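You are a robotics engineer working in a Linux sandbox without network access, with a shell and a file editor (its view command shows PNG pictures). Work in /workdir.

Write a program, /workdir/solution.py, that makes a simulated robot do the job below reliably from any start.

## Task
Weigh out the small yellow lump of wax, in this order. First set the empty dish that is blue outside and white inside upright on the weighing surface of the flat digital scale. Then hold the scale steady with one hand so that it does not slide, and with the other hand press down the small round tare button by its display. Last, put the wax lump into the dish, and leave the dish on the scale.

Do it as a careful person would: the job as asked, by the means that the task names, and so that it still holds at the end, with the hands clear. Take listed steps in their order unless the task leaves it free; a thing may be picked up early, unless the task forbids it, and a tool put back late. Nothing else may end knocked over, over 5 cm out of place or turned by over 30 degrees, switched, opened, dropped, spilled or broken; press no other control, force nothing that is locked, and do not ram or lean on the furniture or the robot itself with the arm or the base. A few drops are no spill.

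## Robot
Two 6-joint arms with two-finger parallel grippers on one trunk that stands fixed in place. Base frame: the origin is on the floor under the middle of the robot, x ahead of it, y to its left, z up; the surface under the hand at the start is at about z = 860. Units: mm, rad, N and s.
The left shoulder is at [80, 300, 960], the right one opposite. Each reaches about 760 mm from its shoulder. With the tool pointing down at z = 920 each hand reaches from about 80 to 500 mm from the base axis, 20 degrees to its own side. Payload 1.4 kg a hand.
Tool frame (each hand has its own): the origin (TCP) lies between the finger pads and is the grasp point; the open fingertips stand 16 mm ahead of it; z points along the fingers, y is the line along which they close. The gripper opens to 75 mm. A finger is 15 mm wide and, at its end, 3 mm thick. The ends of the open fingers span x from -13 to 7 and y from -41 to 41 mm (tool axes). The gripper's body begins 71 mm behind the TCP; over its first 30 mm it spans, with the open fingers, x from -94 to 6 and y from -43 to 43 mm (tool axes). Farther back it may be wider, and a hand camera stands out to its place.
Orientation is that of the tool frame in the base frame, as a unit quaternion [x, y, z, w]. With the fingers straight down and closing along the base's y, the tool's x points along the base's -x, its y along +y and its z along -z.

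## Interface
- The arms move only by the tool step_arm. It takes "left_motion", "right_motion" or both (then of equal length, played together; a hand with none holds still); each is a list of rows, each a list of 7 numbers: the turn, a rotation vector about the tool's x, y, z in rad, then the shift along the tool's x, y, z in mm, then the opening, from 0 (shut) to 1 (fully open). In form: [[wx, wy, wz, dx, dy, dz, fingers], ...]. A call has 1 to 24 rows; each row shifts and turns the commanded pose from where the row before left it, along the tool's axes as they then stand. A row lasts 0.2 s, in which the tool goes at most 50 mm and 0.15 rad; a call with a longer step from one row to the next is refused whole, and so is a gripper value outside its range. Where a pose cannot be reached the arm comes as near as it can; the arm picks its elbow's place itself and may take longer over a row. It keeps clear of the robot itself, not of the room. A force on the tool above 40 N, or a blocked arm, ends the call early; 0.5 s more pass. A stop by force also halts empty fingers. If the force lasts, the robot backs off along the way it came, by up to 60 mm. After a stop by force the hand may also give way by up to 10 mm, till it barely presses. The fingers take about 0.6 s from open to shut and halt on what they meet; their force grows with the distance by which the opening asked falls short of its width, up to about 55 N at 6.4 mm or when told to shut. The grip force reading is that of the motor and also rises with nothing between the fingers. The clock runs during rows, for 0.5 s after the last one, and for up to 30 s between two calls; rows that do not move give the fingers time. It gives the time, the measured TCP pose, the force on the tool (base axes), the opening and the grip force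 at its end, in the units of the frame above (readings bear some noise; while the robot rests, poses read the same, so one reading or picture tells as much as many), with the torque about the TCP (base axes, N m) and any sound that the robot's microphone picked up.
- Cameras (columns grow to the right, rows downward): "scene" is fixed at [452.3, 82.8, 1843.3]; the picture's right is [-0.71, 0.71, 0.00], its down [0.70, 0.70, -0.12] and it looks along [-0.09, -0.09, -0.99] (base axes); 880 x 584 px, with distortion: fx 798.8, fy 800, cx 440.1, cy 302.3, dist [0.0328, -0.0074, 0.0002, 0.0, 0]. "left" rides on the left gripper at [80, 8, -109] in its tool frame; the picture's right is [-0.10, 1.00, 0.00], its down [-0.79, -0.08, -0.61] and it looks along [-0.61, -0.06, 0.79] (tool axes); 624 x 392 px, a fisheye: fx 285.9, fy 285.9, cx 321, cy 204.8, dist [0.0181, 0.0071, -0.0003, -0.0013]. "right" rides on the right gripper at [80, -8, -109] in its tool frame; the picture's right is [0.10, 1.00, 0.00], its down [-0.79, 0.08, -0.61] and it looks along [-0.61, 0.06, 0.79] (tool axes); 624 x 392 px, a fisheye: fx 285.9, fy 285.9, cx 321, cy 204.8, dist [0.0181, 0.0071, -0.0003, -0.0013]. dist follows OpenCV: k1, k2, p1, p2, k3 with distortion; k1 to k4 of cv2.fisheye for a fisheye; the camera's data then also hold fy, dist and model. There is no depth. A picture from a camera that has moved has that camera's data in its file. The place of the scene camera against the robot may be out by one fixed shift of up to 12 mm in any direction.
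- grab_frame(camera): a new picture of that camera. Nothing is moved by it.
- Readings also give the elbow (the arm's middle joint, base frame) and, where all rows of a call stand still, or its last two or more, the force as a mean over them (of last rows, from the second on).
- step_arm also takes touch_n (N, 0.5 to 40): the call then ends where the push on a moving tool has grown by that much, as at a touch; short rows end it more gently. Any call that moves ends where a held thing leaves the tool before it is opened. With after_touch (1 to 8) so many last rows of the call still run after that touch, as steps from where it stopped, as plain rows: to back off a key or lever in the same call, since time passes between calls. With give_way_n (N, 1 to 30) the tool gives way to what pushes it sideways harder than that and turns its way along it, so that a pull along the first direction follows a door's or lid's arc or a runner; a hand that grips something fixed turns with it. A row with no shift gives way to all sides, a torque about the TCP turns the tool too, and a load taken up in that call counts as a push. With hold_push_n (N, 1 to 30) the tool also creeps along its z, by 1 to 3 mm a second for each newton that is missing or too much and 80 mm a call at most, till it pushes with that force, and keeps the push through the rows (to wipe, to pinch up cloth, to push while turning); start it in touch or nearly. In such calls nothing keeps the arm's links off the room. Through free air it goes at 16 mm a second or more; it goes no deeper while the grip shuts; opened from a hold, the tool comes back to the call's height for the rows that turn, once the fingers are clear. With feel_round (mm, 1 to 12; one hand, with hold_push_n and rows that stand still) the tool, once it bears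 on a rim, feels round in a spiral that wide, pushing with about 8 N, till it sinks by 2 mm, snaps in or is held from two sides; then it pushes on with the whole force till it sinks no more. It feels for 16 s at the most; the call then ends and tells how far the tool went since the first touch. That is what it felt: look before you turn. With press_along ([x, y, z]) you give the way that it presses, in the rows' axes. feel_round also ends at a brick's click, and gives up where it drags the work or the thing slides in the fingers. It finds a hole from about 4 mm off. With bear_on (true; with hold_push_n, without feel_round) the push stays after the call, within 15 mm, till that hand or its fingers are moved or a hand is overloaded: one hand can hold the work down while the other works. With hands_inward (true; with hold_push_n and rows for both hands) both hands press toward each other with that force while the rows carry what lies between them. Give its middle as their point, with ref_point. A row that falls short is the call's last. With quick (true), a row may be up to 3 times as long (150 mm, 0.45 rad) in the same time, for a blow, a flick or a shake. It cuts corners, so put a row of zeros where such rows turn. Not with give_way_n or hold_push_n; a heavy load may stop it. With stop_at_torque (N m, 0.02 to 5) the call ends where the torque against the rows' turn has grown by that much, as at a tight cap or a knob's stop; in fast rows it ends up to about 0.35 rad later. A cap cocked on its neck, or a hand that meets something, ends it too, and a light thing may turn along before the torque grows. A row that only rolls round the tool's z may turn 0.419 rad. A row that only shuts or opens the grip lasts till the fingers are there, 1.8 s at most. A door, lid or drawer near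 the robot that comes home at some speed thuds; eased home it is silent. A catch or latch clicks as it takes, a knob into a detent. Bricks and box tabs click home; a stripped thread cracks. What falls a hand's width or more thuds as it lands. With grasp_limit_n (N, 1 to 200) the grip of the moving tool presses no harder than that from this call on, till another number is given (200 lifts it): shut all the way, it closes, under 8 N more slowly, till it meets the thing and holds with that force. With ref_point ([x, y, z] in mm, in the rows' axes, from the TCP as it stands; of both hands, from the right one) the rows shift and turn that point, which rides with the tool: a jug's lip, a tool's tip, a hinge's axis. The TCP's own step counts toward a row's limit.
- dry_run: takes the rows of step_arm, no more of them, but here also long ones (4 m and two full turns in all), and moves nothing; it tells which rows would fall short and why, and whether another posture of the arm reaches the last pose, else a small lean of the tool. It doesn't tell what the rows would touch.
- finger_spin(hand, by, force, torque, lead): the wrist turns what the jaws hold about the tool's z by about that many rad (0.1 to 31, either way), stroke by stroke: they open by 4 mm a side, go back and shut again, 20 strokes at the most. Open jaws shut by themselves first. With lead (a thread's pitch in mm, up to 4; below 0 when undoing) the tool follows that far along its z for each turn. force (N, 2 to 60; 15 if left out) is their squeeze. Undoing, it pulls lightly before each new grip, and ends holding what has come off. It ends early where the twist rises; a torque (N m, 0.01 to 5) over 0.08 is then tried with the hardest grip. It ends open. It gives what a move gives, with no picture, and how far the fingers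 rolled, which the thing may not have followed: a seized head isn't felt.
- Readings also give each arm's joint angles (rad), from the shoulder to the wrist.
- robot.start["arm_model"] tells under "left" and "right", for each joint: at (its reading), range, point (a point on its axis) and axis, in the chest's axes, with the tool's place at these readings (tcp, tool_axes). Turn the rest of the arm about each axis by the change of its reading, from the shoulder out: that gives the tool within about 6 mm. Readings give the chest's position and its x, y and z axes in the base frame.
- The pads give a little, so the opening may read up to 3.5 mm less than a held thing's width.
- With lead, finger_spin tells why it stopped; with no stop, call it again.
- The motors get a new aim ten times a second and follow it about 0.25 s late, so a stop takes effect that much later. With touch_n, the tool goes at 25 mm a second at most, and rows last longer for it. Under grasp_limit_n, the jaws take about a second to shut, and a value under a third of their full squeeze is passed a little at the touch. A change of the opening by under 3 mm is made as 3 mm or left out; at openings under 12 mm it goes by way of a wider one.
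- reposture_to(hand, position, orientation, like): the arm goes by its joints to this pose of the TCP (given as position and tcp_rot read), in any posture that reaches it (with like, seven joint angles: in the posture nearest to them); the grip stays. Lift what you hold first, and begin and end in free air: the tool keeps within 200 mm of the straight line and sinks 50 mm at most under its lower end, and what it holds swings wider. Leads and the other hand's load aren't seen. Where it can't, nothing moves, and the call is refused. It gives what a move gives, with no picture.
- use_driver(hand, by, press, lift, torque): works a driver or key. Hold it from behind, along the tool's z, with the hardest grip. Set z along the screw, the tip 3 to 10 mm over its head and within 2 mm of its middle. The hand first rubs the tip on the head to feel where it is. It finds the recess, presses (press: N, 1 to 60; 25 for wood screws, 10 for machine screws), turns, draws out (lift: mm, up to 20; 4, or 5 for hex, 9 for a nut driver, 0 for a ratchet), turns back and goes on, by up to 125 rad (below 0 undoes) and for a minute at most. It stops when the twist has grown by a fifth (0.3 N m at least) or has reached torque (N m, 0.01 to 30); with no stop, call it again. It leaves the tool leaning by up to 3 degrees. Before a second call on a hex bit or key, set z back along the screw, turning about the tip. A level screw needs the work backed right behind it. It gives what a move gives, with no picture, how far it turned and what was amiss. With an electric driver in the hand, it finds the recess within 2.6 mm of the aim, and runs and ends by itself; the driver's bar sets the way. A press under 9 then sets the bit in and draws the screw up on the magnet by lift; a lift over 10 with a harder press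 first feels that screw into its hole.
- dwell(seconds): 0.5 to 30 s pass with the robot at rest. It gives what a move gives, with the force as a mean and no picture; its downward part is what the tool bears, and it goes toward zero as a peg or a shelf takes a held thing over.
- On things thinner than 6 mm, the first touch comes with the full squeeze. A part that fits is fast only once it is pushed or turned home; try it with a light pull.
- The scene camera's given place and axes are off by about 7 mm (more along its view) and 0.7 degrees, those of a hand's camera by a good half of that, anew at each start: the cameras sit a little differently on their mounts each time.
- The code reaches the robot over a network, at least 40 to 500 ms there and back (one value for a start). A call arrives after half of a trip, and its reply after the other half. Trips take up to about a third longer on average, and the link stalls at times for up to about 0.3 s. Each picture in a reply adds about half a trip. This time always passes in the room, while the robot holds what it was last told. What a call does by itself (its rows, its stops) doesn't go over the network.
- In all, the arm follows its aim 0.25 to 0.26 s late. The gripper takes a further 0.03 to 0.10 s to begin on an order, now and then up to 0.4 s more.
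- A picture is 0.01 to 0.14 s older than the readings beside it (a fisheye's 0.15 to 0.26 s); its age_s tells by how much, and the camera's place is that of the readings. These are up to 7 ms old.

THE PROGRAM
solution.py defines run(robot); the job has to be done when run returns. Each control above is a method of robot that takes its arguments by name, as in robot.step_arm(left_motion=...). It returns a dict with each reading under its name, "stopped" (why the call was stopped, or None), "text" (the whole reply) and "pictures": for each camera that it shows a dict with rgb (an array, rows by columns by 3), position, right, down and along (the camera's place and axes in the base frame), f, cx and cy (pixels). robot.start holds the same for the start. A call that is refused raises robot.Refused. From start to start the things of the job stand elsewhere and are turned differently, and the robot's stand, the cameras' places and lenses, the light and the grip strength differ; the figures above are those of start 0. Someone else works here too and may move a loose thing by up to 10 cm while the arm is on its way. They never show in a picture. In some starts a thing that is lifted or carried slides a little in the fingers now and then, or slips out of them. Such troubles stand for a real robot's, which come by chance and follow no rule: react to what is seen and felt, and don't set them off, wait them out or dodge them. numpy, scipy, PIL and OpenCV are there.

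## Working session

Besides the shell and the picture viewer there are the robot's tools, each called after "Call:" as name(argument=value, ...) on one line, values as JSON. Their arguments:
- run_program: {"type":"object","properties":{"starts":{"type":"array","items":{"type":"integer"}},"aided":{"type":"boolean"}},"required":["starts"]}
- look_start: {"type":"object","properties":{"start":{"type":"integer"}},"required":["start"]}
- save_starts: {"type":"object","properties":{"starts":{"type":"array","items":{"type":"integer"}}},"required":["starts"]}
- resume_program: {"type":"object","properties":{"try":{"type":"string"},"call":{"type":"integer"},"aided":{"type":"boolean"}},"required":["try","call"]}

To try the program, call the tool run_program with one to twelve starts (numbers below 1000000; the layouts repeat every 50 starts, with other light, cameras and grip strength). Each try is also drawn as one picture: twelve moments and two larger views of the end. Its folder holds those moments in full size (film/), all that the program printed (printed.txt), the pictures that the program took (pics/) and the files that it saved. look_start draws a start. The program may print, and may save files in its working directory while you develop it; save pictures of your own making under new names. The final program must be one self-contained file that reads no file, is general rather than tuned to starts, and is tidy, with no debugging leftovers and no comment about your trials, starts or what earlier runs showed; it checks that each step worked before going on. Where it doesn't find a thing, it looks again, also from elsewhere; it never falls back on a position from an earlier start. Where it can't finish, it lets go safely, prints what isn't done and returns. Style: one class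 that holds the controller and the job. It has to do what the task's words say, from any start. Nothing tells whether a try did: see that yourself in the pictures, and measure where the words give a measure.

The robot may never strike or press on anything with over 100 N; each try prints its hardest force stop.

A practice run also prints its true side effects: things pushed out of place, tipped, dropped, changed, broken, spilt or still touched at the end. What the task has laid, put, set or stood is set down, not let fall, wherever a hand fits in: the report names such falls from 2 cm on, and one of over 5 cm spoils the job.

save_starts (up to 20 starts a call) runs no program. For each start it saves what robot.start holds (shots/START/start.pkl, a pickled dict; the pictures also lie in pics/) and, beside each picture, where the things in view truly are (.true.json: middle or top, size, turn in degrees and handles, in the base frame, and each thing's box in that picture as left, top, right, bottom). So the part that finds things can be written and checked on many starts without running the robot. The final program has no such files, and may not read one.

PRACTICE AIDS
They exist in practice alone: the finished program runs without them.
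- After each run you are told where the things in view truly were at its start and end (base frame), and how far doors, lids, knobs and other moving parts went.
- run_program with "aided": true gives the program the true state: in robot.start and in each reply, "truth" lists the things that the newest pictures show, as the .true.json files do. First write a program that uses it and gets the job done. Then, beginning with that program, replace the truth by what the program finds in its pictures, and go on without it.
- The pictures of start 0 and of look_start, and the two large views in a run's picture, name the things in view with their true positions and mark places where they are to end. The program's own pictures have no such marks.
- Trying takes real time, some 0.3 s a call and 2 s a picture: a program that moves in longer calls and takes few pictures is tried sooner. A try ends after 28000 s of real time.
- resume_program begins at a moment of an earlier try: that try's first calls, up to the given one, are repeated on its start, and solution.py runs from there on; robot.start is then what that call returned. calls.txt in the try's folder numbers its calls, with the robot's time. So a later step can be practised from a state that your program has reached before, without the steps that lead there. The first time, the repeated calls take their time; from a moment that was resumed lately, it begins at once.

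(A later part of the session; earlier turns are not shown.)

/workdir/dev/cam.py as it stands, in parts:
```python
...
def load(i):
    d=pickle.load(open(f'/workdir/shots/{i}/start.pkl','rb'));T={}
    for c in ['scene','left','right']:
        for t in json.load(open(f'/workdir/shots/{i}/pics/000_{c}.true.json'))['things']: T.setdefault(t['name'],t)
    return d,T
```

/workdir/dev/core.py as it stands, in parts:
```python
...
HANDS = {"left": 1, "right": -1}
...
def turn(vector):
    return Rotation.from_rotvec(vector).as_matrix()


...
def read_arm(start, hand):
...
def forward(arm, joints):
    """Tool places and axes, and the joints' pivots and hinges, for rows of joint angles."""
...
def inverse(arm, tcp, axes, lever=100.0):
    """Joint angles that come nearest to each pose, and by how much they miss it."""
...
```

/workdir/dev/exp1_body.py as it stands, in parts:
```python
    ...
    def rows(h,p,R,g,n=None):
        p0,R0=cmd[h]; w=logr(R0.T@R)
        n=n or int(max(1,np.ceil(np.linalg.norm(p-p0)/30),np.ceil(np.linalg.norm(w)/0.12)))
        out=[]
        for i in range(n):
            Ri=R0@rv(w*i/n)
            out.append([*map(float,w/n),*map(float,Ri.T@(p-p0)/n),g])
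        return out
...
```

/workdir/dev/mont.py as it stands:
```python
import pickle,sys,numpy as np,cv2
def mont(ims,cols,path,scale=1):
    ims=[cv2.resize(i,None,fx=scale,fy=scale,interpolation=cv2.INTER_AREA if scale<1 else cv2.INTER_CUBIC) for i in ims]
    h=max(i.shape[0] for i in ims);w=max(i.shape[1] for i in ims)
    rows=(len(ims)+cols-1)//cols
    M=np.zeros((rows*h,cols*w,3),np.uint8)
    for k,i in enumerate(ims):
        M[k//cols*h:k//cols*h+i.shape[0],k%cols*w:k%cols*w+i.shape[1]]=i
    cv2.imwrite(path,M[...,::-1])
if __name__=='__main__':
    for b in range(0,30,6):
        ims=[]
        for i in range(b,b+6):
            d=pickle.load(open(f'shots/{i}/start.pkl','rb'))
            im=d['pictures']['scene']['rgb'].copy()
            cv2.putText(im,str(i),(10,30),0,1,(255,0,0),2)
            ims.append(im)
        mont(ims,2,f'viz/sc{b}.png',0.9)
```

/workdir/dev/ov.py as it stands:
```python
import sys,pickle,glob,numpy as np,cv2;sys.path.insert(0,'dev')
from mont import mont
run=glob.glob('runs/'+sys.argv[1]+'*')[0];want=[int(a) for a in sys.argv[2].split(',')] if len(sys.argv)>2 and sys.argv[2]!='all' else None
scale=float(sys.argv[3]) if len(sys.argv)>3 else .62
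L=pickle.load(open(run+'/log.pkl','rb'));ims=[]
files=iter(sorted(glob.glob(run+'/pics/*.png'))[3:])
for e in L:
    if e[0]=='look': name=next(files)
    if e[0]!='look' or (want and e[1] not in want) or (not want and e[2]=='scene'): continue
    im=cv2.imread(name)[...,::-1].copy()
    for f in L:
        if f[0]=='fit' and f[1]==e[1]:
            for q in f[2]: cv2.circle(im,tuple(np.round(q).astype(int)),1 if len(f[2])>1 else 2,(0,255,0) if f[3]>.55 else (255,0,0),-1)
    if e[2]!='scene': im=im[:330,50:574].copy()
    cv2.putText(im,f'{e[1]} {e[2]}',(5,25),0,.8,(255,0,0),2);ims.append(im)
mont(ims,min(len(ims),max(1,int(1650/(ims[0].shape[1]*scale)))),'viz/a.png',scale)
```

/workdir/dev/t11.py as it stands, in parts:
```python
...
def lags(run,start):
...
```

Call:
run_program(starts=[0,8,19], aided=true)

```text
start 0: the program ran to its end; ended at 178 s after 82 calls; force stops 0; side effects: none; picture: runs/009_start0/film.png
truly, at the start (base frame, mm): weighing dish middle [492.0, 168.0, 875.0], turned 171.0 degrees; pigment scale pan top [518.0, -23.0, 878.0], turned -95.0 degrees; pigment scale middle [500.0, -21.0, 869.0], turned -95.0 degrees; pigment scale tare button middle [409.0, -68.0, 879.0], slid to -0.0 (shut 0.0, open 2.0); wax lump middle [504.0, -311.0, 865.0], turned -34.0 degrees; white tissue middle [747.0, -174.0, 861.0], its own corners [[718.0, -100.0, 861.0], [677.0, -212.0, 860.0], [775.0, -248.0, 860.0], [816.0, -136.0, 862.0]], 100% lying open; pigment spoon middle [750.0, 325.0, 867.0], turned 5.0 degrees; lilac tissue middle [749.0, -153.0, 860.0], its own corners [[727.0, -76.0, 860.0], [676.0, -184.0, 860.0], [771.0, -229.0, 860.0], [822.0, -121.0, 860.0]], 100% lying open; recipe card middle [480.0, -680.0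, 860.0], its own corners [[438.0, -619.0, 860.0], [447.0, -746.0, 860.0], [522.0, -741.0, 860.0], [513.0, -614.0, 860.0]], 100% lying open; batch stamp middle [630.0, -620.0, 899.0], turned -90.0 degrees; birch painting panel middle [780.0, -420.0, 869.0], turned -94.0 degrees; navy jar lid middle [784.0, 181.0, 865.0], turned -90.0 degrees; granite grinding slab middle [765.0, 485.0, 870.0], turned -87.0 degrees; red-stained jar lid middle [747.0, 63.0, 865.0], turned 90.0 degrees; pencil middle [771.0, -92.0, 863.0], turned 157.0 degrees
truly, at the end (base frame, mm): weighing dish middle [515.0, -32.0, 893.0], turned 145.0 degrees; pigment scale pan top [518.0, -23.0, 878.0], turned -95.0 degrees; pigment scale middle [500.0, -21.0, 869.0], turned -95.0 degrees; pigment scale tare button middle [409.0, -68.0, 879.0], slid to -0.0 (shut 0.0, open 2.0); wax lump middle [514.0, -32.0, 891.0], turned -2.0 degrees; recipe card middle [480.0, -680.0, 860.0], its own corners [[438.0, -619.0, 860.0], [447.0, -746.0, 860.0], [522.0, -741.0, 860.0], [513.0, -614.0, 860.0]], 100% lying open; batch stamp middle [630.0, -620.0, 899.0], turned -90.0 degrees; ink pad middle [530.0, -850.0, 868.0], turned -90.0 degrees; porcelain muller middle [685.0, 660.0, 911.0], turned -90.0 degrees
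truly, parts that move: pigment scale tare button slides from 0 (shut) to 2 (open) mm: -0 at the start, -0 to 2 on the way, -0 at the end
The wax is weighed out.

start 8: the program ran to its end; ended at 363 s after 168 calls; force stops 0; side effects: none; picture: runs/009_start8/film.png
truly, at the start (base frame, mm): weighing dish middle [510.0, 272.0, 875.0], turned -105.0 degrees; pigment scale pan top [617.0, 9.0, 878.0], turned -95.0 degrees; pigment scale middle [599.0, 10.0, 869.0], turned -95.0 degrees; pigment scale tare button middle [509.0, -38.0, 879.0], slid to -0.0 (shut 0.0, open 2.0); wax lump middle [671.0, -196.0, 865.0], turned 53.0 degrees; pestle middle [557.0, 829.0, 954.0], turned -34.0 degrees; mortar middle [586.0, 810.0, 905.0], turned -60.0 degrees; recipe card middle [530.0, -680.0, 860.0], its own corners [[488.0, -619.0, 860.0], [497.0, -746.0, 860.0], [572.0, -741.0, 860.0], [563.0, -614.0, 860.0]], 100% lying open; white tissue middle [797.0, -174.0, 861.0], its own corners [[768.0, -100.0, 861.0], [727.0, -212.0, 860.0], [825.0, -248.0, 860.0], [866.0, -136.0, 862.0]], 100% lying open; batch stamp middle [680.0, -620.0, 899.0], turned -90.0 degrees; lilac tissue middle [799.0, -153.0, 860.0], its own corners [[777.0, -76.0, 860.0], [726.0, -184.0, 860.0], [821.0, -229.0, 860.0], [872.0, -121.0, 860.0]], 100% lying open; porcelain muller middle [735.0, 660.0, 911.0], turned -90.0 degrees
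truly, at the end (base frame, mm): weighing dish middle [620.0, 2.0, 893.0], turned -134.0 degrees; pigment scale pan top [617.0, 8.0, 878.0], turned -95.0 degrees; pigment scale middle [599.0, 10.0, 869.0], turned -95.0 degrees; pigment scale tare button middle [509.0, -38.0, 879.0], slid to -0.0 (shut 0.0, open 2.0); wax lump middle [671.0, -196.0, 865.0], turned 53.0 degrees; recipe card middle [530.0, -680.0, 860.0], its own corners [[488.0, -619.0, 860.0], [497.0, -746.0, 860.0], [572.0, -741.0, 860.0], [563.0, -614.0, 860.0]], 100% lying open; batch stamp middle [680.0, -620.0, 899.0], turned -90.0 degrees; ink pad middle [580.0, -850.0, 868.0], turned -90.0 degrees
truly, parts that move: pigment scale tare button slides from 0 (shut) to 2 (open) mm: -0 at the start, -0 to 2 on the way, -0 at the end
Trouble: the right hand missed the wax.
Trouble: the right hand missed the wax.
Trouble: the right hand missed the wax.
Trouble: the right hand missed the wax.
Trouble: the right hand missed the wax.
Trouble: the right hand missed the wax.
Trouble: the right hand missed the wax.
Not done: put the wax into the dish.

start 19: the program ran to its end; ended at 286 s after 142 calls; force stops 1, the hardest at 40 N; side effects: none; picture: runs/009_start19/film.png
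truly, at the start (base frame, mm): weighing dish middle [417.0, 44.0, 875.0], turned 32.0 degrees; pigment scale pan top [459.0, -164.0, 878.0], turned -87.0 degrees; pigment scale middle [441.0, -165.0, 869.0], turned -87.0 degrees; pigment scale tare button middle [358.0, -224.0, 879.0], slid to -0.0 (shut 0.0, open 2.0); wax lump middle [583.0, -185.0, 865.0], turned -53.0 degrees; white tissue middle [697.0, -274.0, 861.0], its own corners [[668.0, -200.0, 861.0], [627.0, -312.0, 860.0], [725.0, -348.0, 860.0], [766.0, -236.0, 862.0]], 100% lying open; lilac tissue middle [699.0, -253.0, 860.0], its own corners [[677.0, -176.0, 860.0], [626.0, -284.0, 860.0], [721.0, -329.0, 860.0], [772.0, -221.0, 860.0]], 100% lying open; granite grinding slab middle [715.0, 385.0, 870.0], turned -87.0 degrees; pigment spoon middle [700.0, 225.0, 867.0], turned 5.0 degrees; pencil middle [721.0, -192.0, 863.0], turned 157.0 degrees; porcelain muller middle [635.0, 560.0, 911.0], turned -90.0 degrees; red pigment jar middle [732.0, -133.0, 917.0], turned -90.0 degrees; red-stained jar lid middle [697.0, -37.0, 865.0], turned 90.0 degrees; birch painting panel middle [730.0, -520.0, 869.0], turned -94.0 degrees; navy jar lid middle [734.0, 81.0, 865.0], turned -90.0 degrees; ochre pigment jar middle [794.0, -178.0, 918.0], turned -90.0 degrees
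truly, at the end (base frame, mm): weighing dish middle [414.0, -167.0, 892.0], turned 9.0 degrees; pigment scale pan top [409.0, -163.0, 877.0], turned -96.0 degrees; pigment scale middle [391.0, -161.0, 867.0], turned -96.0 degrees; pigment scale tare button middle [300.0, -207.0, 874.0], slid to -0.0 (shut 0.0, open 2.0); wax lump middle [411.0, -166.0, 889.0], turned -19.0 degrees; pestle middle [457.0, 729.0, 954.0], turned -34.0 degrees; mortar middle [486.0, 710.0, 905.0], turned -60.0 degrees; porcelain muller middle [635.0, 560.0, 911.0], turned -90.0 degrees; batch stamp middle [580.0, -720.0, 899.0], turned -90.0 degrees; granite grinding slab middle [715.0, 385.0, 870.0], turned -87.0 degrees; birch painting panel middle [730.0, -520.0, 869.0], turned -94.0 degrees
truly, parts that move: pigment scale tare button slides from 0 (shut) to 2 (open) mm: -0 at the start, -0 to 2 on the way, -0 at the end
Trouble: the right hand was stopped (stopped in row 5 (right hand): the force on the tool passed its limit at 40 N (the readings are from after the stop); the commanded pose is now the measured one).
Trouble: the right hand was stopped (stopped in row 3 (right hand): the held thing left the tool; the commanded pose is now the measured one).
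The wax is weighed out.
```

```bash
cd /workdir; grep -n "place_wax\|place_dish\|^tare\|survey" runs/009_start8/trace.txt | head -20; awk '/^place_wax/{c++} c==1' runs/009_start8/trace.txt | cut -c1-220 | head -60
```

```text
12:survey scale dish 
24:place_dish 
88:survey scale dish 
100:tare 
161:survey scale dish display wax 
173:place_wax 
208:survey scale dish display wax 
220:place_wax 
254:survey scale dish display wax 
266:place_wax 
301:survey scale dish display wax 
313:place_wax 
347:survey scale dish display wax 
359:place_wax 
394:survey scale dish display wax 
406:place_wax 
440:survey scale dish display wax 
452:place_wax 
487:survey scale dish display wax 
place_wax 
  pinch_posture  -> <tcp=[ 682.2 -198.7  879.8] axes=R(slant 45 hd -39 x[-0.6  0.4 -0.7]) cost=2099.15>
  pinch_posture  -> <tcp=[630.6   0.7 900.3] axes=R(slant 45 hd -28 x[-0.6  0.3 -0.7]) cost=354.51>
  pinch_posture  -> <tcp=[ 680.6 -204.9  880.2] axes=R(slant 42 hd -1 x[-0.7  0.  -0.7]) cost=60.94>
  pinch_posture  -> <tcp=[630.5  -8.7 900.3] axes=R(slant 45 hd 27 x[-0.6 -0.3 -0.7]) cost=81.40>
      #60 t133.7 r 4  [ 302.5 -522.3  963.4] F [-1.6  1.7 -1.5] g 49.6 0.0  
  pinch_posture  -> <tcp=[ 680.7 -206.6  875.2] axes=R(slant 42 hd 9 x[-0.7 -0.1 -0.7]) cost=61.64>
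    move right [ 618.3 -216.   945.2] R(slant 42 hd 9 x[-0.7 -0.1 -0.7]) {'within': 8.0}
      #61 t139.0 r 23  [ 614.2 -215.4  948.2] F [-5.7 -1.  -1.7] g 49.6 0.1  
      #62 look right [('g dish', [620.0, 2.0, 893.0], 0), ('x lump', [671.0, -196.0, 865.0], 0), (' scale', [599.0, 10.0, 869.0], 0), ('button', [509.0, -38.0, 879.0], -0.0)]
  find_wax  -> <at=[ 657.  -198.3  865. ] yaw=0.00>
  pinch_posture  -> <tcp=[ 648.7 -199.7  875.7] axes=R(slant 36 hd 10 x[-0.8 -0.1 -0.6]) cost=43.38>
    move right [ 598.6 -208.2  945.7] R(slant 36 hd 10 x[-0.8 -0.1 -0.6]) {'within': 8.0}
      #63 t140.7 r 4  [ 600.2 -208.1  946.4] F [1.9 0.7 0.8] g 49.6 0.1  
      #64 look right [('g dish', [620.0, 2.0, 893.0], 0), ('x lump', [671.0, -196.0, 865.0], 0), (' scale', [599.0, 10.0, 869.0], 0), ('button', [509.0, -38.0, 879.0], -0.0)]
  find_wax  -> <at=[ 656.8 -198.   865. ] yaw=0.00>
  pinch_posture  -> <tcp=[ 648.5 -199.4  875.7] axes=R(slant 36 hd 10 x[-0.8 -0.1 -0.6]) cost=43.38>
    move right [ 627.  -203.1  905.7] R(slant 36 hd 10 x[-0.8 -0.1 -0.6]) {'within': 8.0}
      #65 t142.5 r 5  [ 625.5 -204.   905.4] F [-6.7 -1.8 -0.7] g 49.6 0.1  
      #66 look right [('g dish', [620.0, 2.0, 893.0], 0), ('x lump', [671.0, -196.0, 865.0], 0), (' scale', [599.0, 10.0, 869.0], 0), ('button', [509.0, -38.0, 879.0], -0.0)]
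  find_wax  -> <at=[ 657.  -198.4  865. ] yaw=0.00>
    move right [ 648.7 -199.8  893.7] R(slant 36 hd 10 x[-0.8 -0.1 -0.6]) {'within': 4.0}
      #67 t144.1 r 4  [ 649.9 -198.4  894.2] F [-7.7 -0.9  0. ] g 49.6 0.1  
bear_down right 2 18 
      #68 t147.9 r 16 {'hold_push_n': 2} [ 651.  -198.   872.4] F [3.7 0.3 6.1] g 49.6 0.1  
      #69 look right [('g dish', [620.0, 2.0, 893.0], 0), ('x lump', [671.0, -196.0, 865.0], 0), (' scale', [599.0, 10.0, 869.0], 0), ('button', [509.0, -38.0, 879.0], -0.0)]
  find_wax  -> <at=[ 661.8 -197.3  861.8] yaw=0.00>
      #70 t152.3 r 4 {'grasp_limit_n': 8} [ 652.3 -193.4  871.8] F [-7.5 -1.1  2.2] g 0.0 8.4  
      #71 t153.9 r 4  [ 652.8 -194.8  872. ] F [-7.2 -0.8  1.2] g 20.0 0.4  
withdraw 
    move right [ 621.9 -200.5  955. ] 
      #72 t155.9 r 7  [ 620.5 -201.4  942.2] F [ 0.5  0.1 -2.2] g 20.0 0.1  
      #73 t157.1 r 3  [ 621.6 -199.6  958.6] F [-5.9 -1.1 -3.1] g 20.0 0.0  
    move right [ 300. -520.  965.] R(slant 12 hd -40 x[-0.7  0.6 -0.2]) 
      #74 t162.5 r 24  [ 298.2 -519.6  963. ] F [-1.6  2.2 -1.4] g 20.0 0.1  
survey scale dish display wax 
      #75 look scene [('g dish', [620.0, 2.0, 893.0], 0), ('x lump', [671.0, -196.0, 865.0], 0), (' scale', [599.0, 10.0, 869.0], 0), ('button', [509.0, -38.0, 879.0], -0.0)]
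  fit SCALE -> <at=[616.3   8.  887.9] yaw=-1.66 mark=0.76 share=0.94>
  fit SCALE -> <at=[654.2   4.7 888.3] yaw=1.48 mark=0.31 share=0.41>
  fit SCALE -> <at=[579.5  11.1 884.7] yaw=-1.67 mark=0.30 share=0.38>
  text_width  -> 28.50
  fit DISH -> <at=[640.1  -4.8 904.9] yaw=0.00 mark=0.69 share=0.98>
  fit DISH -> <at=[878.1 -57.6 885.8] yaw=0.00 mark=0.62 share=0.80>
  fit DISH -> <at=[814.5  50.9 887.3] yaw=0.00 mark=0.27 share=0.33>
  has_dish_colours  -> True
  has_dish_colours  -> False
  find_wax  -> <at=[ 686.5 -198.5  880. ] yaw=0.00>
```

View /workdir/runs/009_start19/film.png

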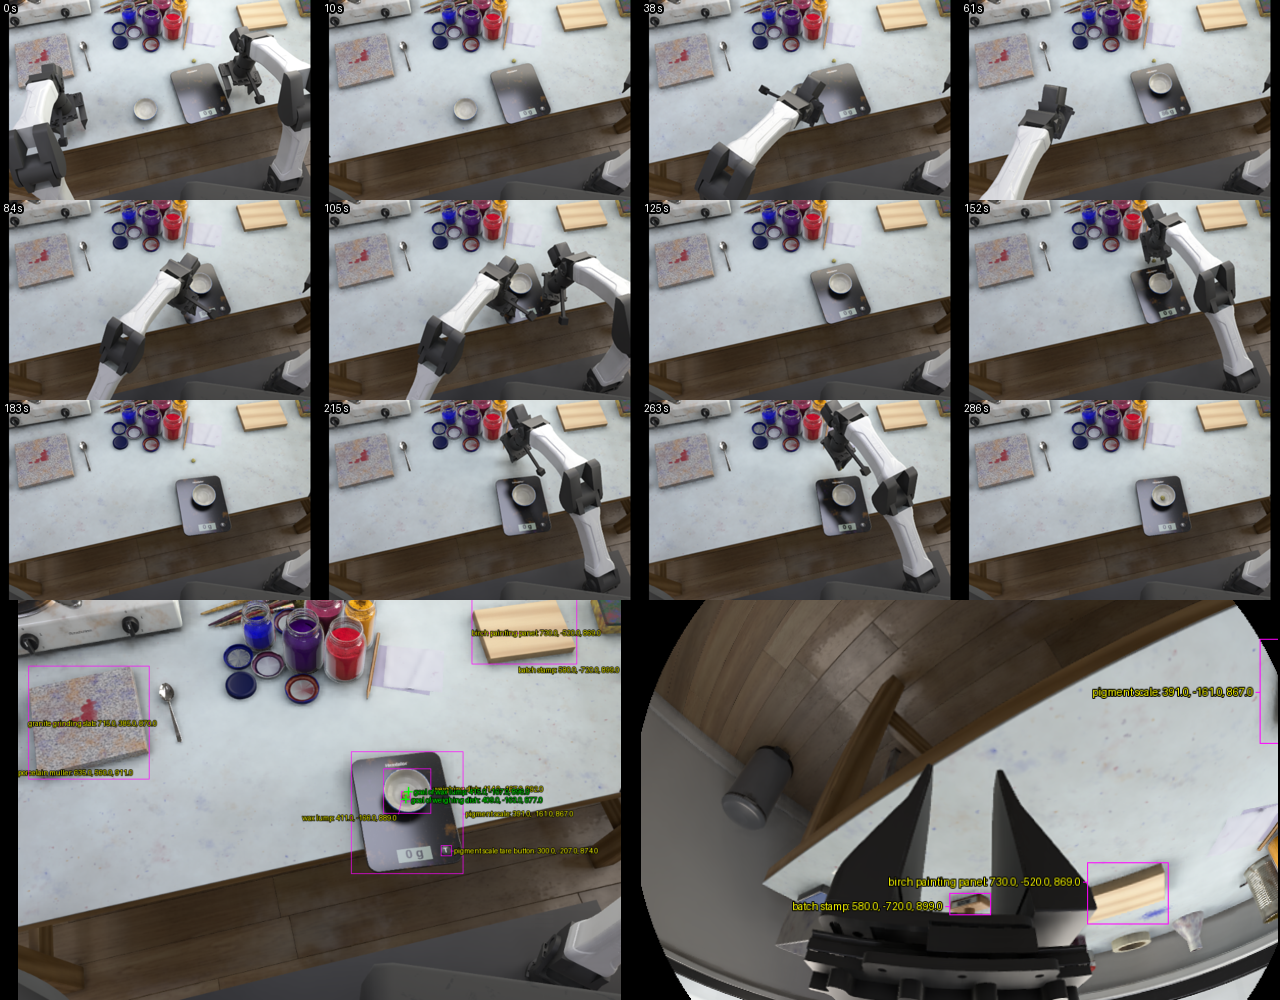

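```bash
cd /workdir; awk '/^place_wax/{c++} c>=1' runs/009_start19/trace.txt | grep -v "fit \|has_dish" | cut -c1-230 | head -120
```

```text
place_wax 
  pinch_posture  -> <tcp=[ 579.9 -181.3  879.8] axes=R(slant 45 hd -43 x[-0.5  0.5 -0.7]) cost=799.64>
  pinch_posture  -> <tcp=[ 458.9 -164.6  900.7] axes=R(slant 42 hd -49 x[-0.5  0.6 -0.7]) cost=52.98>
  pinch_posture  -> <tcp=[ 582.6 -188.4  881.2] axes=R(slant 21 hd 2 x[-0.9 -0.  -0.4]) cost=45.53>
  pinch_posture  -> <tcp=[ 465.7 -171.7  900.5] axes=R(slant 0 hd 0 x[-0.9 -0.5  0. ]) cost=1.46>
      #57 t130.4 r 4  [ 304.  -520.8  962.6] F [-1.6  0.1 -0.1] g 50.1 0.1  
  pinch_posture  -> <tcp=[ 582.6 -188.4  876.2] axes=R(slant 21 hd 2 x[-0.9 -0.  -0.4]) cost=49.10>
    move right [ 555.7 -189.4  946.2] R(slant 21 hd 2 x[-0.9 -0.  -0.4]) {'within': 8.0}
      #58 t135.4 r 22  [ 553.4 -190.3  947.4] F [-7.7 -2.7 -2.5] g 50.1 0.0  
      #59 look right [('g dish', [462.0, -169.0, 893.0], 0), ('x lump', [583.0, -185.0, 865.0], 0), (' scale', [441.0, -165.0, 869.0], 0), ('button', [358.0, -224.0, 879.0], -0.0)]
  find_wax  -> <at=[ 589.1 -180.8  865. ] yaw=0.00>
  pinch_posture  -> <tcp=[ 584.2 -181.   876.2] axes=R(slant 21 hd 3 x[-0.9 -0.  -0.4]) cost=47.56>
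    move right [ 572.7 -181.6  906.2] R(slant 21 hd 3 x[-0.9 -0.  -0.4]) {'within': 8.0}
      #60 t137.2 r 5  [ 572.4 -180.3  908.6] F [-4.9 -1.7 -0.8] g 50.1 0.0  
      #61 look right [('g dish', [462.0, -169.0, 893.0], 0), ('x lump', [583.0, -185.0, 865.0], 0), (' scale', [441.0, -165.0, 869.0], 0), ('button', [358.0, -224.0, 879.0], -0.0)]
  find_wax  -> <at=[ 588.5 -182.3  865. ] yaw=0.00>
    move right [ 583.6 -182.5  894.2] R(slant 21 hd 3 x[-0.9 -0.  -0.4]) {'within': 4.0}
      #62 t138.5 r 3  [ 583.6 -182.   893.2] F [-7.6 -1.  -1.8] g 50.1 0.2  
bear_down right 2 18 
      #63 t142.3 r 16 {'hold_push_n': 2} [ 582.9 -182.1  880.3] F [5.8 2.2 4.1] g 50.1 0.2  
      #64 look right [('g dish', [462.0, -169.0, 893.0], 0), ('x lump', [583.0, -185.0, 865.0], 0), (' scale', [441.0, -165.0, 869.0], 0), ('button', [358.0, -224.0, 879.0], -0.0)]
  find_wax  -> <at=[ 582.8 -185.7  869.1] yaw=0.00>
    move right [ 582.9 -182.1  888.3] {'within': 4.0, 'pace': 15.0}
      #65 t143.6 r 3  [ 582.2 -182.2  880.9] F [-9.9 -1.8 -1. ] g 50.1 0.1  
      #66 t144.8 r 3  [ 582.8 -181.7  887.5] F [4.7 0.2 0. ] g 50.1 0.1  
    move right [ 578.  -185.9  888.3] R(slant 21 hd 2 x[-0.9 -0.  -0.4]) {'within': 2.5, 'pace': 10.0}
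      #67 t146.0 r 3  [ 579.1 -185.2  881.5] F [12.6  3.9  1.3] g 50.1 0.2  
      #68 t147.2 r 3  [ 575.7 -186.7  885.4] F [6.4 2.1 1.1] g 50.1 0.0  
      #69 t148.3 r 3  [ 579.  -185.9  894.4] F [-5.  -1.6 -1.6] g 50.1 0.0  
      #70 t149.5 r 3  [ 576.4 -186.1  884.7] F [-13.3  -3.9  -3.5] g 50.1 0.0  
bear_down right 1 8 
      #71 t152.5 r 12 {'hold_push_n': 1} [ 578.1 -185.4  880.3] F [6.1 1.8 4.2] g 50.1 0.0  
      #72 look right [('g dish', [462.0, -169.0, 893.0], 0), ('x lump', [583.0, -185.0, 865.0], 0), (' scale', [441.0, -165.0, 869.0], 0), ('button', [358.0, -224.0, 879.0], -0.0)]
  find_wax  -> <at=[ 581.9 -184.   869.1] yaw=0.00>
      #73 t156.4 r 4 {'grasp_limit_n': 8} [ 579.5 -183.4  880.1] F [5.  1.7 3.5] g 16.0 8.7  
    move right [ 579.5 -183.4  916.1] R(slant 21 hd 4 x[-0.9 -0.  -0.4]) 4.00 16.00 
      #74 t158.2 r 6  [ 578.4 -183.9  916.2] F [-8.6 -2.5 -1.5] g 16.0 9.7  
  pinch_posture  -> <tcp=[ 465.7 -171.7  900.5] axes=R(slant 0 hd 0 x[-0.9 -0.5  0. ]) cost=1.46>
    move right [ 560.2 -181.4  916.1] R(slant 0 hd 122 x[-0.9 -0.5  0. ]) 12.00 16.00 
      #75 t160.8 r 10  [ 542.9 -194.   876.9] F [-1.3 -0.8  4. ] g 15.9 8.2  
      #76 t162.7 r 6  [ 526.4 -195.7  874.1] F [ 3.  -0.8 12.1] g 15.9 7.3  
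      #77 t163.5 r 7  [ 526.4 -195.7  874.2] F [ 2.1 -1.9 12.1] g 15.9 7.7  
      #78 t164.8 r 7  [ 527.2 -197.2  877.7] F [5.8 1.3 2.9] g 15.9 7.9 stopped in row 5 (right hand): the force on the tool passed its limit at 40 N (the readings are from after the stop); the commanded pose is now the measured o
withdraw 
      #79 t166.2 r 4  [ 527.1 -197.3  877.8] F [3.3 0.5 1.9] g 15.9 8.3  
    move right [ 579.5 -183.4  877.8] R(slant 21 hd 4 x[-0.9 -0.  -0.4]) 12.00 16.00 
      #80 t168.9 r 10  [ 569.6 -185.9  879.8] F [4.  1.2 5.5] g 15.9 8.5  
    move right [ 579.5 -183.4  895.1] R(slant 19 hd 4 x[-0.9 -0.  -0.3]) 12.00 16.00 
      #81 t170.3 r 4  [ 578.6 -182.9  880.6] F [-8.3 -1.7 -1.7] g 15.9 7.8  
      #82 t171.7 r 4  [ 580.8 -183.2  896. ] F [9.3 2.1 1.3] g 15.9 8.3  
set_down right 15 
bear_down right 1 15 
      #83 t175.2 r 15 {'hold_push_n': 1} [ 579.3 -183.4  880.3] F [7.2 1.5 4.5] g 15.9 8.6  
      #84 t176.6 r 4  [ 579.6 -184.8  880.5] F [6.5 1.3 3.3] g 30.8 0.1  
    move right [ 566.2 -185.7  955. ] 
      #85 t178.4 r 6  [ 567.7 -186.1  947.8] F [12.1  2.3  3.1] g 30.8 0.1  
    move right [ 300. -520.  965.] R(slant 12 hd -40 x[-0.7  0.6 -0.2]) 
      #86 t183.4 r 22  [ 298.2 -516.3  962.1] F [-2.8  2.4 -2. ] g 30.8 0.1  
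survey scale dish display wax 
      #87 look scene [('g dish', [415.0, -168.0, 892.0], 2), ('x lump', [585.0, -183.0, 865.0], 0), (' scale', [392.0, -161.0, 867.0], 2), ('button', [301.0, -207.0, 874.0], -0.0)]
  text_width  -> 28.00
  find_wax  -> <at=[ 580.1 -182.   880. ] yaw=0.00>
place_wax 
  pinch_posture  -> <tcp=[ 581.5 -179.3  879.8] axes=R(slant 45 hd -43 x[-0.5  0.5 -0.7]) cost=792.85>
  pinch_posture  -> <tcp=[ 413.5 -165.5  901.2] axes=R(slant 36 hd -53 x[-0.5  0.6 -0.6]) cost=43.38>
  pinch_posture  -> <tcp=[ 583.6 -187.5  881.1] axes=R(slant 24 hd 12 x[-0.9 -0.2 -0.4]) cost=24.17>
  pinch_posture  -> <tcp=[ 419.  -172.   900.5] axes=R(slant 0 hd 0 x[-0.9 -0.3  0. ]) cost=0.77>
      #88 t188.2 r 4  [ 298.1 -516.8  962.3] F [-1.3  2.1 -2. ] g 49.8 0.0  
  pinch_posture  -> <tcp=[ 584.3 -187.3  876.2] axes=R(slant 21 hd 12 x[-0.9 -0.2 -0.4]) cost=23.96>
    move right [ 558.  -193.   946.2] R(slant 21 hd 12 x[-0.9 -0.2 -0.4]) {'within': 8.0}
      #89 t193.3 r 22  [ 557.5 -192.3  950.5] F [-2.7 -0.8  0. ] g 49.8 0.0  
      #90 look right [('g dish', [415.0, -168.0, 892.0], 2), ('x lump', [585.0, -183.0, 865.0], 0), (' scale', [392.0, -161.0, 867.0], 2), ('button', [301.0, -207.0, 874.0], -0.0)]
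  find_wax  -> <at=[ 591.6 -178.8  865. ] yaw=0.00>
  pinch_posture  -> <tcp=[ 586.4 -181.   876.1] axes=R(slant 24 hd 23 x[-0.8 -0.4 -0.4]) cost=25.07>
    move right [ 574.1 -186.2  906.1] R(slant 24 hd 23 x[-0.8 -0.4 -0.4]) {'within': 8.0}
      #91 t195.1 r 5  [ 571.7 -186.7  897.4] F [-5.2 -0.3 -0.6] g 49.8 0.0  
      #92 t196.4 r 3  [ 577.3 -186.   914.1] F [10.7  2.2  2. ] g 49.8 0.0  
      #93 t197.6 r 3  [ 572.  -186.3  902.1] F [5.6 1.3 0.5] g 49.8 0.0  
      #94 look right [('g dish', [415.0, -168.0, 892.0], 2), ('x lump', [585.0, -183.0, 865.0], 0), (' scale', [392.0, -161.0, 867.0], 2), ('button', [301.0, -207.0, 874.0], -0.0)]
  find_wax  -> <at=[ 591.9 -179.7  865. ] yaw=0.00>
    move right [ 586.7 -181.9  894.1] R(slant 24 hd 23 x[-0.8 -0.4 -0.4]) {'within': 4.0}
      #95 t198.9 r 3  [ 586.9 -182.3  899.3] F [-7.2 -1.2 -1.5] g 49.8 0.0  
      #96 t200.1 r 3  [ 587.1 -182.4  892.8] F [-7.7 -2.1 -3.5] g 49.8 0.1  
bear_down right 2 18 
      #97 t203.8 r 16 {'hold_push_n': 2} [ 587.4 -182.4  880.8] F [6.7 0.9 3.9] g 49.8 0.1  
      #98 look right [('g dish', [415.0, -168.0, 892.0], 2), ('x lump', [585.0, -183.0, 865.0], 0), (' scale', [392.0, -161.0, 867.0], 2), ('button', [301.0, -207.0, 874.0], -0.0)]
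  find_wax  -> <at=[ 584.3 -183.7  869.7] yaw=0.00>
    move right [ 587.4 -182.4  888.8] {'within': 4.0, 'pace': 15.0}
      #99 t205.1 r 3  [ 588.2 -181.9  889. ] F [-6.7 -2.3 -0.4] g 49.8 0.0  
    move right [ 579.1 -185.8  888.8] R(slant 24 hd 22 x[-0.8 -0.4 -0.4]) {'within': 2.5, 'pace': 10.0}
      #100 t206.5 r 4  [ 578.9 -186.4  881.7] F [7.3 2.1 0.8] g 49.8 0.0  
      #101 t207.7 r 3  [ 578.4 -185.7  888.6] F [ 1.2  0.7 -0.9] g 49.8 0.2  
bear_down right 1 8 
      #102 t210.7 r 12 {'hold_push_n': 1} [ 580.5 -185.6  881.5] F [9.6 1.9 3.1] g 49.8 0.0  
      #103 look right [('g dish', [415.0, -168.0, 892.0], 2), ('x lump', [585.0, -183.0, 865.0], 0), (' scale', [392.0, -161.0, 867.0], 2), ('button', [301.0, -207.0, 874.0], -0.0)]
  find_wax  -> <at=[ 584.4 -184.8  870.4] yaw=0.00>
      #104 t214.6 r 4 {'grasp_limit_n': 8} [ 581.1 -184.7  882. ] F [1.7 0.2 0.9] g 16.1 9.3  
    move right [ 581.1 -184.7  918. ] R(slant 25 hd 23 x[-0.8 -0.4 -0.4]) 4.00 16.00 
      #105 t215.9 r 6  [ 581.8 -184.1  898.1] F [5.7 1.2 1.7] g 0.0 0.0 stopped in row 3 (right hand): the held thing left the tool; the commanded pose is now the measured one 
withdraw 
    move right [ 569.7 -189.3  955. ] 
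      #106 t217.5 r 5  [ 570.5 -189.2  955.9] F [-0.9 -0.1 -1.9] g 0.0 0.0  
    move right [ 300. -520.  965.] R(slant 12 hd -40 x[-0.7  0.6 -0.2]) 
      #107 t222.4 r 22  [ 299.1 -520.8  964.5] F [-1.1  3.1 -1.2] g 0.0 0.1  
survey scale dish display wax 
      #108 look scene [('g dish', [415.0, -168.0, 892.0], 2), ('x lump', [588.0, -183.0, 865.0], 0), (' scale', [392.0, -161.0, 867.0], 2), ('button', [301.0, -207.0, 874.0], -0.0)]
  text_width  -> 28.00
  find_wax  -> <at=[ 583.1 -181.6  880. ] yaw=0.00>
place_wax 
  pinch_posture  -> <tcp=[ 584.6 -179.   879.8] axes=R(slant 45 hd -42 x[-0.5  0.5 -0.7]) cost=818.07>
  pinch_posture  -> <tcp=[ 413.8 -165.6  901.2] axes=R(slant 36 hd -53 x[-0.5  0.6 -0.6]) cost=43.38>
  pinch_posture  -> <tcp=[ 586.6 -187.1  881.1] axes=R(slant 24 hd 12 x[-0.9 -0.2 -0.4]) cost=24.17>
  pinch_posture  -> <tcp=[ 419.3 -172.1  900.5] axes=R(slant 0 hd 0 x[-0.9 -0.3  0. ]) cost=0.77>
      #109 t227.4 r 4  [ 298.3 -521.   964. ] F [-3.1  2.4 -2.2] g 50.4 0.1  
  pinch_posture  -> <tcp=[ 586.9 -188.   876.1] axes=R(slant 24 hd 22 x[-0.8 -0.3 -0.4]) cost=25.07>
    move right [ 558.1 -199.8  946.1] R(slant 24 hd 22 x[-0.8 -0.3 -0.4]) {'within': 8.0}
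      #110 t232.5 r 22  [ 558.4 -201.1  948.1] F [-7.2 -2.6 -2.2] g 50.4 0.0  
      #111 look right [('g dish', [415.0, -168.0, 892.0], 2), ('x lump', [588.0, -183.0, 865.0], 0), (' scale', [392.0, -161.0, 867.0], 2), ('button', [301.0, -207.0, 874.0], -0.0)]
  find_wax  -> <at=[ 595.2 -177.6  865. ] yaw=0.00>
  pinch_posture  -> <tcp=[ 590.  -179.8  876.1] axes=R(slant 24 hd 23 x[-0.8 -0.4 -0.4]) cost=25.07>
```

```bash
cd /workdir; python3 dev/ov.py 009_start8 62,64,66,69 1.0
```

```text
(no output)
```

View /workdir/viz/a.png

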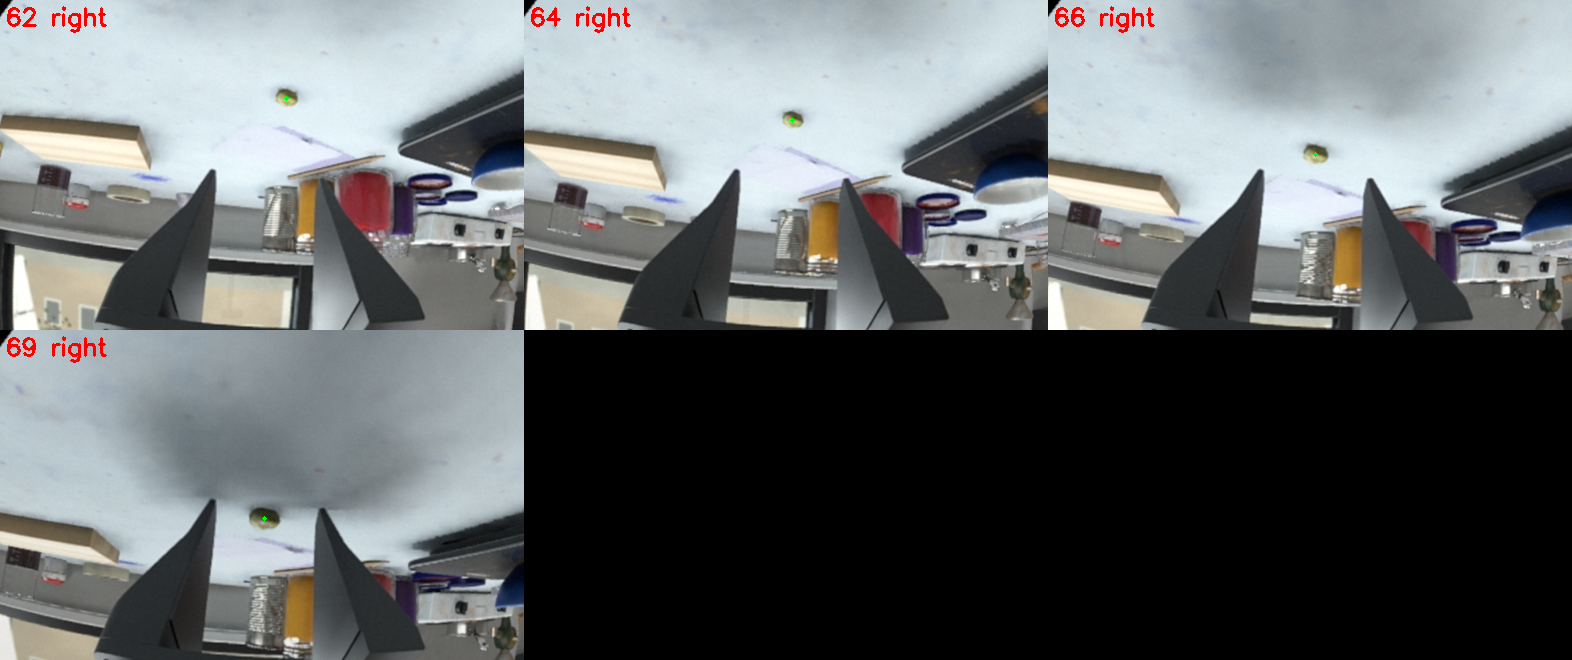

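```bash
cd /workdir; cat > dev/t13.py <<'E'
import sys,pickle;sys.path.insert(0,'dev')
from core import *
from cam import load
np.set_printoptions(precision=2,suppress=True,linewidth=200)
L=pickle.load(open('runs/009_start19/log.pkl','rb'))
S={e[1]:e for e in L if e[0]=='step'}
d,T=load(19);arm=read_arm(d,'right')
print(arm.limits.T, arm.zero)
for n in (75,76):
    r=S[n-1][3];p=np.array(r['right_position']);R=Rotation.from_quat(r['right_tcp_rot']).as_matrix()
    print(p,r['right_joint angles'])
    for row in S[n][2]['right_motion']:
        p=p+R@row[3:6];R=R@turn(row[:3]);j,m=inverse(arm,p[None],R[None])
        print('  ',p,np.degrees(np.arccos(-R[2,2])).round(1),j[0],m)
    r=S[n][3];print(r['right_position'],r['right_joint angles'],np.degrees(np.arccos(-Rotation.from_quat(r['right_tcp_rot']).as_matrix()[2,2])));print(r['text'][-400:])
E
python3 dev/t13.py
```

```text
[[-2.5  -1.46  0.64 -1.46  0.11 -1.98]
 [ 2.94  1.98  2.97  1.46  3.03  1.98]] [-0.    0.46  1.63  1.04  1.56 -0.  ]
[ 578.4 -183.9  916.2] [0.227, 0.981, 0.0, 0.632, 1.168, 1.632, 0.161]
   [ 577.53 -182.53  916.62] 21.0 [0.23 0.98 0.64 1.16 1.62 0.15] [0.]
   [ 575.87 -182.34  920.74] 21.0 [0.23 0.97 0.64 1.17 1.61 0.11] [0.]
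   [ 553.11 -186.74  887.94] 13.6 [0.23 1.   0.7  1.21 1.6  0.07] [0.]
   [ 536.49 -189.53  871.82] 8.3 [0.23 1.03 0.69 1.27 1.58 0.  ] [0.]
   [ 518.3  -192.79  856.51] 2.6 [ 0.24  1.07  0.69  1.34  1.57 -0.07] [0.]
   [ 502.01 -195.9   845.1 ] 2.5 [ 0.24  1.11  0.69  1.39  1.57 -0.13] [0.]
   [ 500.58 -195.69  854.73] 2.3 [ 0.25  1.08  0.69  1.41  1.56 -0.18] [0.]
   [ 498.87 -196.4   856.2 ] 2.7 [ 0.25  1.08  0.69  1.42  1.57 -0.22] [0.]
   [ 499.09 -196.71  856.45] 2.7 [ 0.25  1.08  0.69  1.42  1.57 -0.23] [0.]
   [ 499.09 -196.71  856.45] 2.7 [ 0.25  1.08  0.69  1.42  1.57 -0.23] [0.]
[542.9, -194.0, 876.9] [0.244, 1.04, 0.0, 0.663, 1.279, 1.595, -0.229] 9.264728726606801
1, 0.08]
right_force: [-1.3, -0.8, 4.0]
right_ft_torque: [0.12, 0.02, -0.09]
right_finger_gap: 15.9
right_finger_force: 8.2
right_joint angles: [0.244, 1.04, 0.0, 0.663, 1.279, 1.595, -0.229]
right_elbow: [300.1, -240.1, 1094.0]
right joints allow a turn about the tool's z of: [2.269, -1.745]
chest position: [-0.0, -0.1, 959.9]
chest axes: [[1.0, 0.0, -0.0001], [0.0, 1.0, 0.0], [0.0001, 0.0, 1.0]]
[ 542.9 -194.   876.9] [0.244, 1.04, 0.0, 0.663, 1.279, 1.595, -0.229]
   [ 536.48 -193.72  865.62] 6.5 [ 0.25  1.08  0.64  1.31  1.59 -0.23] [0.]
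   [ 518.94 -196.12  851.88] 1.3 [ 0.25  1.11  0.64  1.37  1.58 -0.23] [0.]
   [ 496.93 -199.33  836.95] 5.4 [ 0.25  1.15  0.64  1.44  1.57 -0.23] [0.]
   [ 495.97 -197.69  846.05] 4.9 [ 0.25  1.13  0.64  1.46  1.57 -0.24] [0.]
   [ 496.89 -196.74  850.26] 4.4 [ 0.25  1.12  0.64  1.46  1.57 -0.24] [0.]
   [ 496.89 -196.74  850.26] 4.4 [ 0.25  1.12  0.64  1.46  1.57 -0.24] [0.]
[526.4, -195.7, 874.1] [0.251, 1.016, 0.0, 0.721, 1.304, 1.593, -0.246] 5.895785188316266
012, 0.05]
right_force: [3.0, -0.8, 12.1]
right_ft_torque: [0.1, 0.02, -0.14]
right_finger_gap: 15.9
right_finger_force: 7.3
right_joint angles: [0.251, 1.016, 0.0, 0.721, 1.304, 1.593, -0.246]
right_elbow: [297.1, -239.0, 1099.0]
right joints allow a turn about the tool's z of: [0.0, -1.745]
chest position: [-0.0, -0.0, 959.9]
chest axes: [[1.0, 0.0, 0.0], [0.0, 1.0, -0.0001], [0.0, 0.0001, 1.0]]
```

```bash
cd /workdir; cat dev/t11.py; cat > dev/t14.py <<'E'
import sys,pickle,glob;sys.path.insert(0,'dev')
from core import *
from cam import load
import matplotlib; matplotlib.use('Agg'); import matplotlib.pyplot as plt
np.set_printoptions(precision=2,suppress=True,linewidth=200)
fig,ax=plt.subplots(2,6,figsize=(18,7))
for run in sorted(glob.glob('runs/00[89]*')):
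    L=pickle.load(open(run+'/log.pkl','rb'));d,T=load(int(run.split('start')[1]))
    for h in HANDS:
        arm=read_arm(d,h);arm.limits=arm.limits+[-.3,.3]
        p=np.array(d[h+'_position']);R=Rotation.from_quat(d[h+'_tcp_rot']).as_matrix();rows=[];q0=arm.zero
        for e in L:
            if e[0]!='step' or h+'_motion' not in e[2]: continue
            if 'hold_push_n' in e[2] or e[3]['stopped']: break
            for row in e[2][h+'_motion']: p=p+R@row[3:6];R=R@turn(row[:3])
            r=e[3];pm=np.array(r[h+'_position']);Rm=Rotation.from_quat(r[h+'_tcp_rot']).as_matrix()
            q,m=inverse(arm,np.array([p,pm]),np.array([R,Rm]))
            at,_,pv,hg=forward(arm,q[1:]);J=np.c_[np.cross(hg[0],at-pv[0])/1000,hg[0]]
            tau=J@np.r_[r[h+'_force'],r[h+'_ft_torque']]
            rows.append(np.r_[q[0]-q[1],tau,q[1]-q0]);q0=q[1]
        A=np.array(rows)
        for j in range(6):
            ax[0,j].plot(A[:,6+j],A[:,j],'.');ax[1,j].plot(np.clip(A[:,12+j],-.05,.05),A[:,j],'.')
plt.tight_layout();plt.savefig('viz/b.png',dpi=80)
E
python3 dev/t14.py
```

```text
import sys,pickle;sys.path.insert(0,'dev')
exec(open('dev/core.py').read())
from cam import load
np.set_printoptions(precision=1,suppress=True,linewidth=200)
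def lags(run,start):
    d,T=load(start);L=pickle.load(open(run+'/log.pkl','rb'));out=[]
    arms={h:read_arm(d,h) for h in HANDS};cmd={h:(arms[h].tcp.copy(),arms[h].axes.copy()) for h in HANDS};ok=dict.fromkeys(HANDS,True);qp={h:arms[h].zero for h in HANDS}
    for a in arms.values(): a.limits=a.limits+[-.08,.08];a.limits[2,0]-=.25
    for e in L:
        if e[0]!='step': continue
        kw,r=e[2],e[3];h='left' if 'left_motion' in kw else 'right';a=arms[h]
        if 'hold_push_n' in kw: ok[h]=False
        p,R=cmd[h]
        for row in kw[h+'_motion']: p=p+R@row[3:6];R=R@turn(row[:3])
        cmd[h]=(p,R);q=np.array(r[h+'_joint angles'])[a.used]
        pm,Rm=np.array(r[h+'_position']),Rotation.from_quat(r[h+'_tcp_rot']).as_matrix()
        qq,_=inverse(a,np.array([p,pm]),np.array([R,Rm]));at,_,piv,hin=forward(a,q[None])
        tau=np.cross(hin[0],at-piv[0])@r[h+'_force']/1000+hin[0]@r[h+'_ft_torque']
        if ok[h]: out.append((e[1],h,qq[0]-qq[1],tau,q-qp[h],p-pm))
        qp[h]=q
    return out
if __name__=='__main__':
    for n,h,lag,tau,dq,dp in lags('runs/008_start0',0): print(n,h[0],'lag',lag*1000,'tau',tau*10,'dq',dq*1000,dp)Traceback (most recent call last):
  File "/workdir/dev/t14.py", line 4, in <module>
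    import matplotlib; matplotlib.use('Agg'); import matplotlib.pyplot as plt
    ^^^^^^^^^^^^^^^^^
ModuleNotFoundError: No module named 'matplotlib'
```

```bash
cd /workdir; cat > dev/plot.py <<'E'
import numpy as np,cv2
COL=[(255,0,0),(0,150,0),(0,0,255),(200,120,0),(160,0,160),(0,160,160),(90,90,90),(0,0,0)]
def panel(series,title='',w=280,h=260):
    im=np.full((h,w,3),255,np.uint8);X=np.concatenate([s[0] for s in series]);Y=np.concatenate([s[1] for s in series])
    x0,x1,y0,y1=X.min(),X.max()+1e-9,Y.min(),Y.max()+1e-9
    f=lambda x,y:(int(10+(x-x0)/(x1-x0)*(w-20)),int(h-25-(y-y0)/(y1-y0)*(h-50)))
    cv2.line(im,f(x0,0),f(x1,0),(200,200,200));cv2.line(im,f(0,y0),f(0,y1),(200,200,200))
    for k,(x,y) in enumerate(series):
        for a,b in zip(x,y): cv2.circle(im,f(a,b),2,COL[k%8],-1)
    cv2.putText(im,f'{title} y {y0:.3g}..{y1:.3g}',(3,14),0,.45,(0,0,0));cv2.putText(im,f'x {x0:.3g}..{x1:.3g}',(3,h-6),0,.45,(0,0,0));cv2.rectangle(im,(0,0),(w-1,h-1),(0,0,0))
    return im
def grid(rows,path): cv2.imwrite(path,np.vstack([np.hstack(r) for r in rows])[...,::-1])
E
cat > dev/t14.py <<'E'
import sys,pickle,glob;sys.path.insert(0,'dev')
from plot import *
from t11 import lags
import numpy as np
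S=[]
for run in sorted(glob.glob('runs/00[89]*')):
    o=lags(run,int(run.split('start')[1]))
    for h in ('left','right'): S.append(np.array([np.r_[e[2]*1000,e[3],e[4]*1000] for e in o if e[1]==h]))
grid([[panel([(A[:,6+j],A[:,j]) for A in S],f'j{j} lag/tau') for j in range(6)],[panel([(np.clip(A[:,12+j],-60,60),A[:,j]) for A in S],f'j{j} lag/dq') for j in range(6)]],'viz/b.png')
E
python3 dev/t14.py
```

```text
(no output)
```

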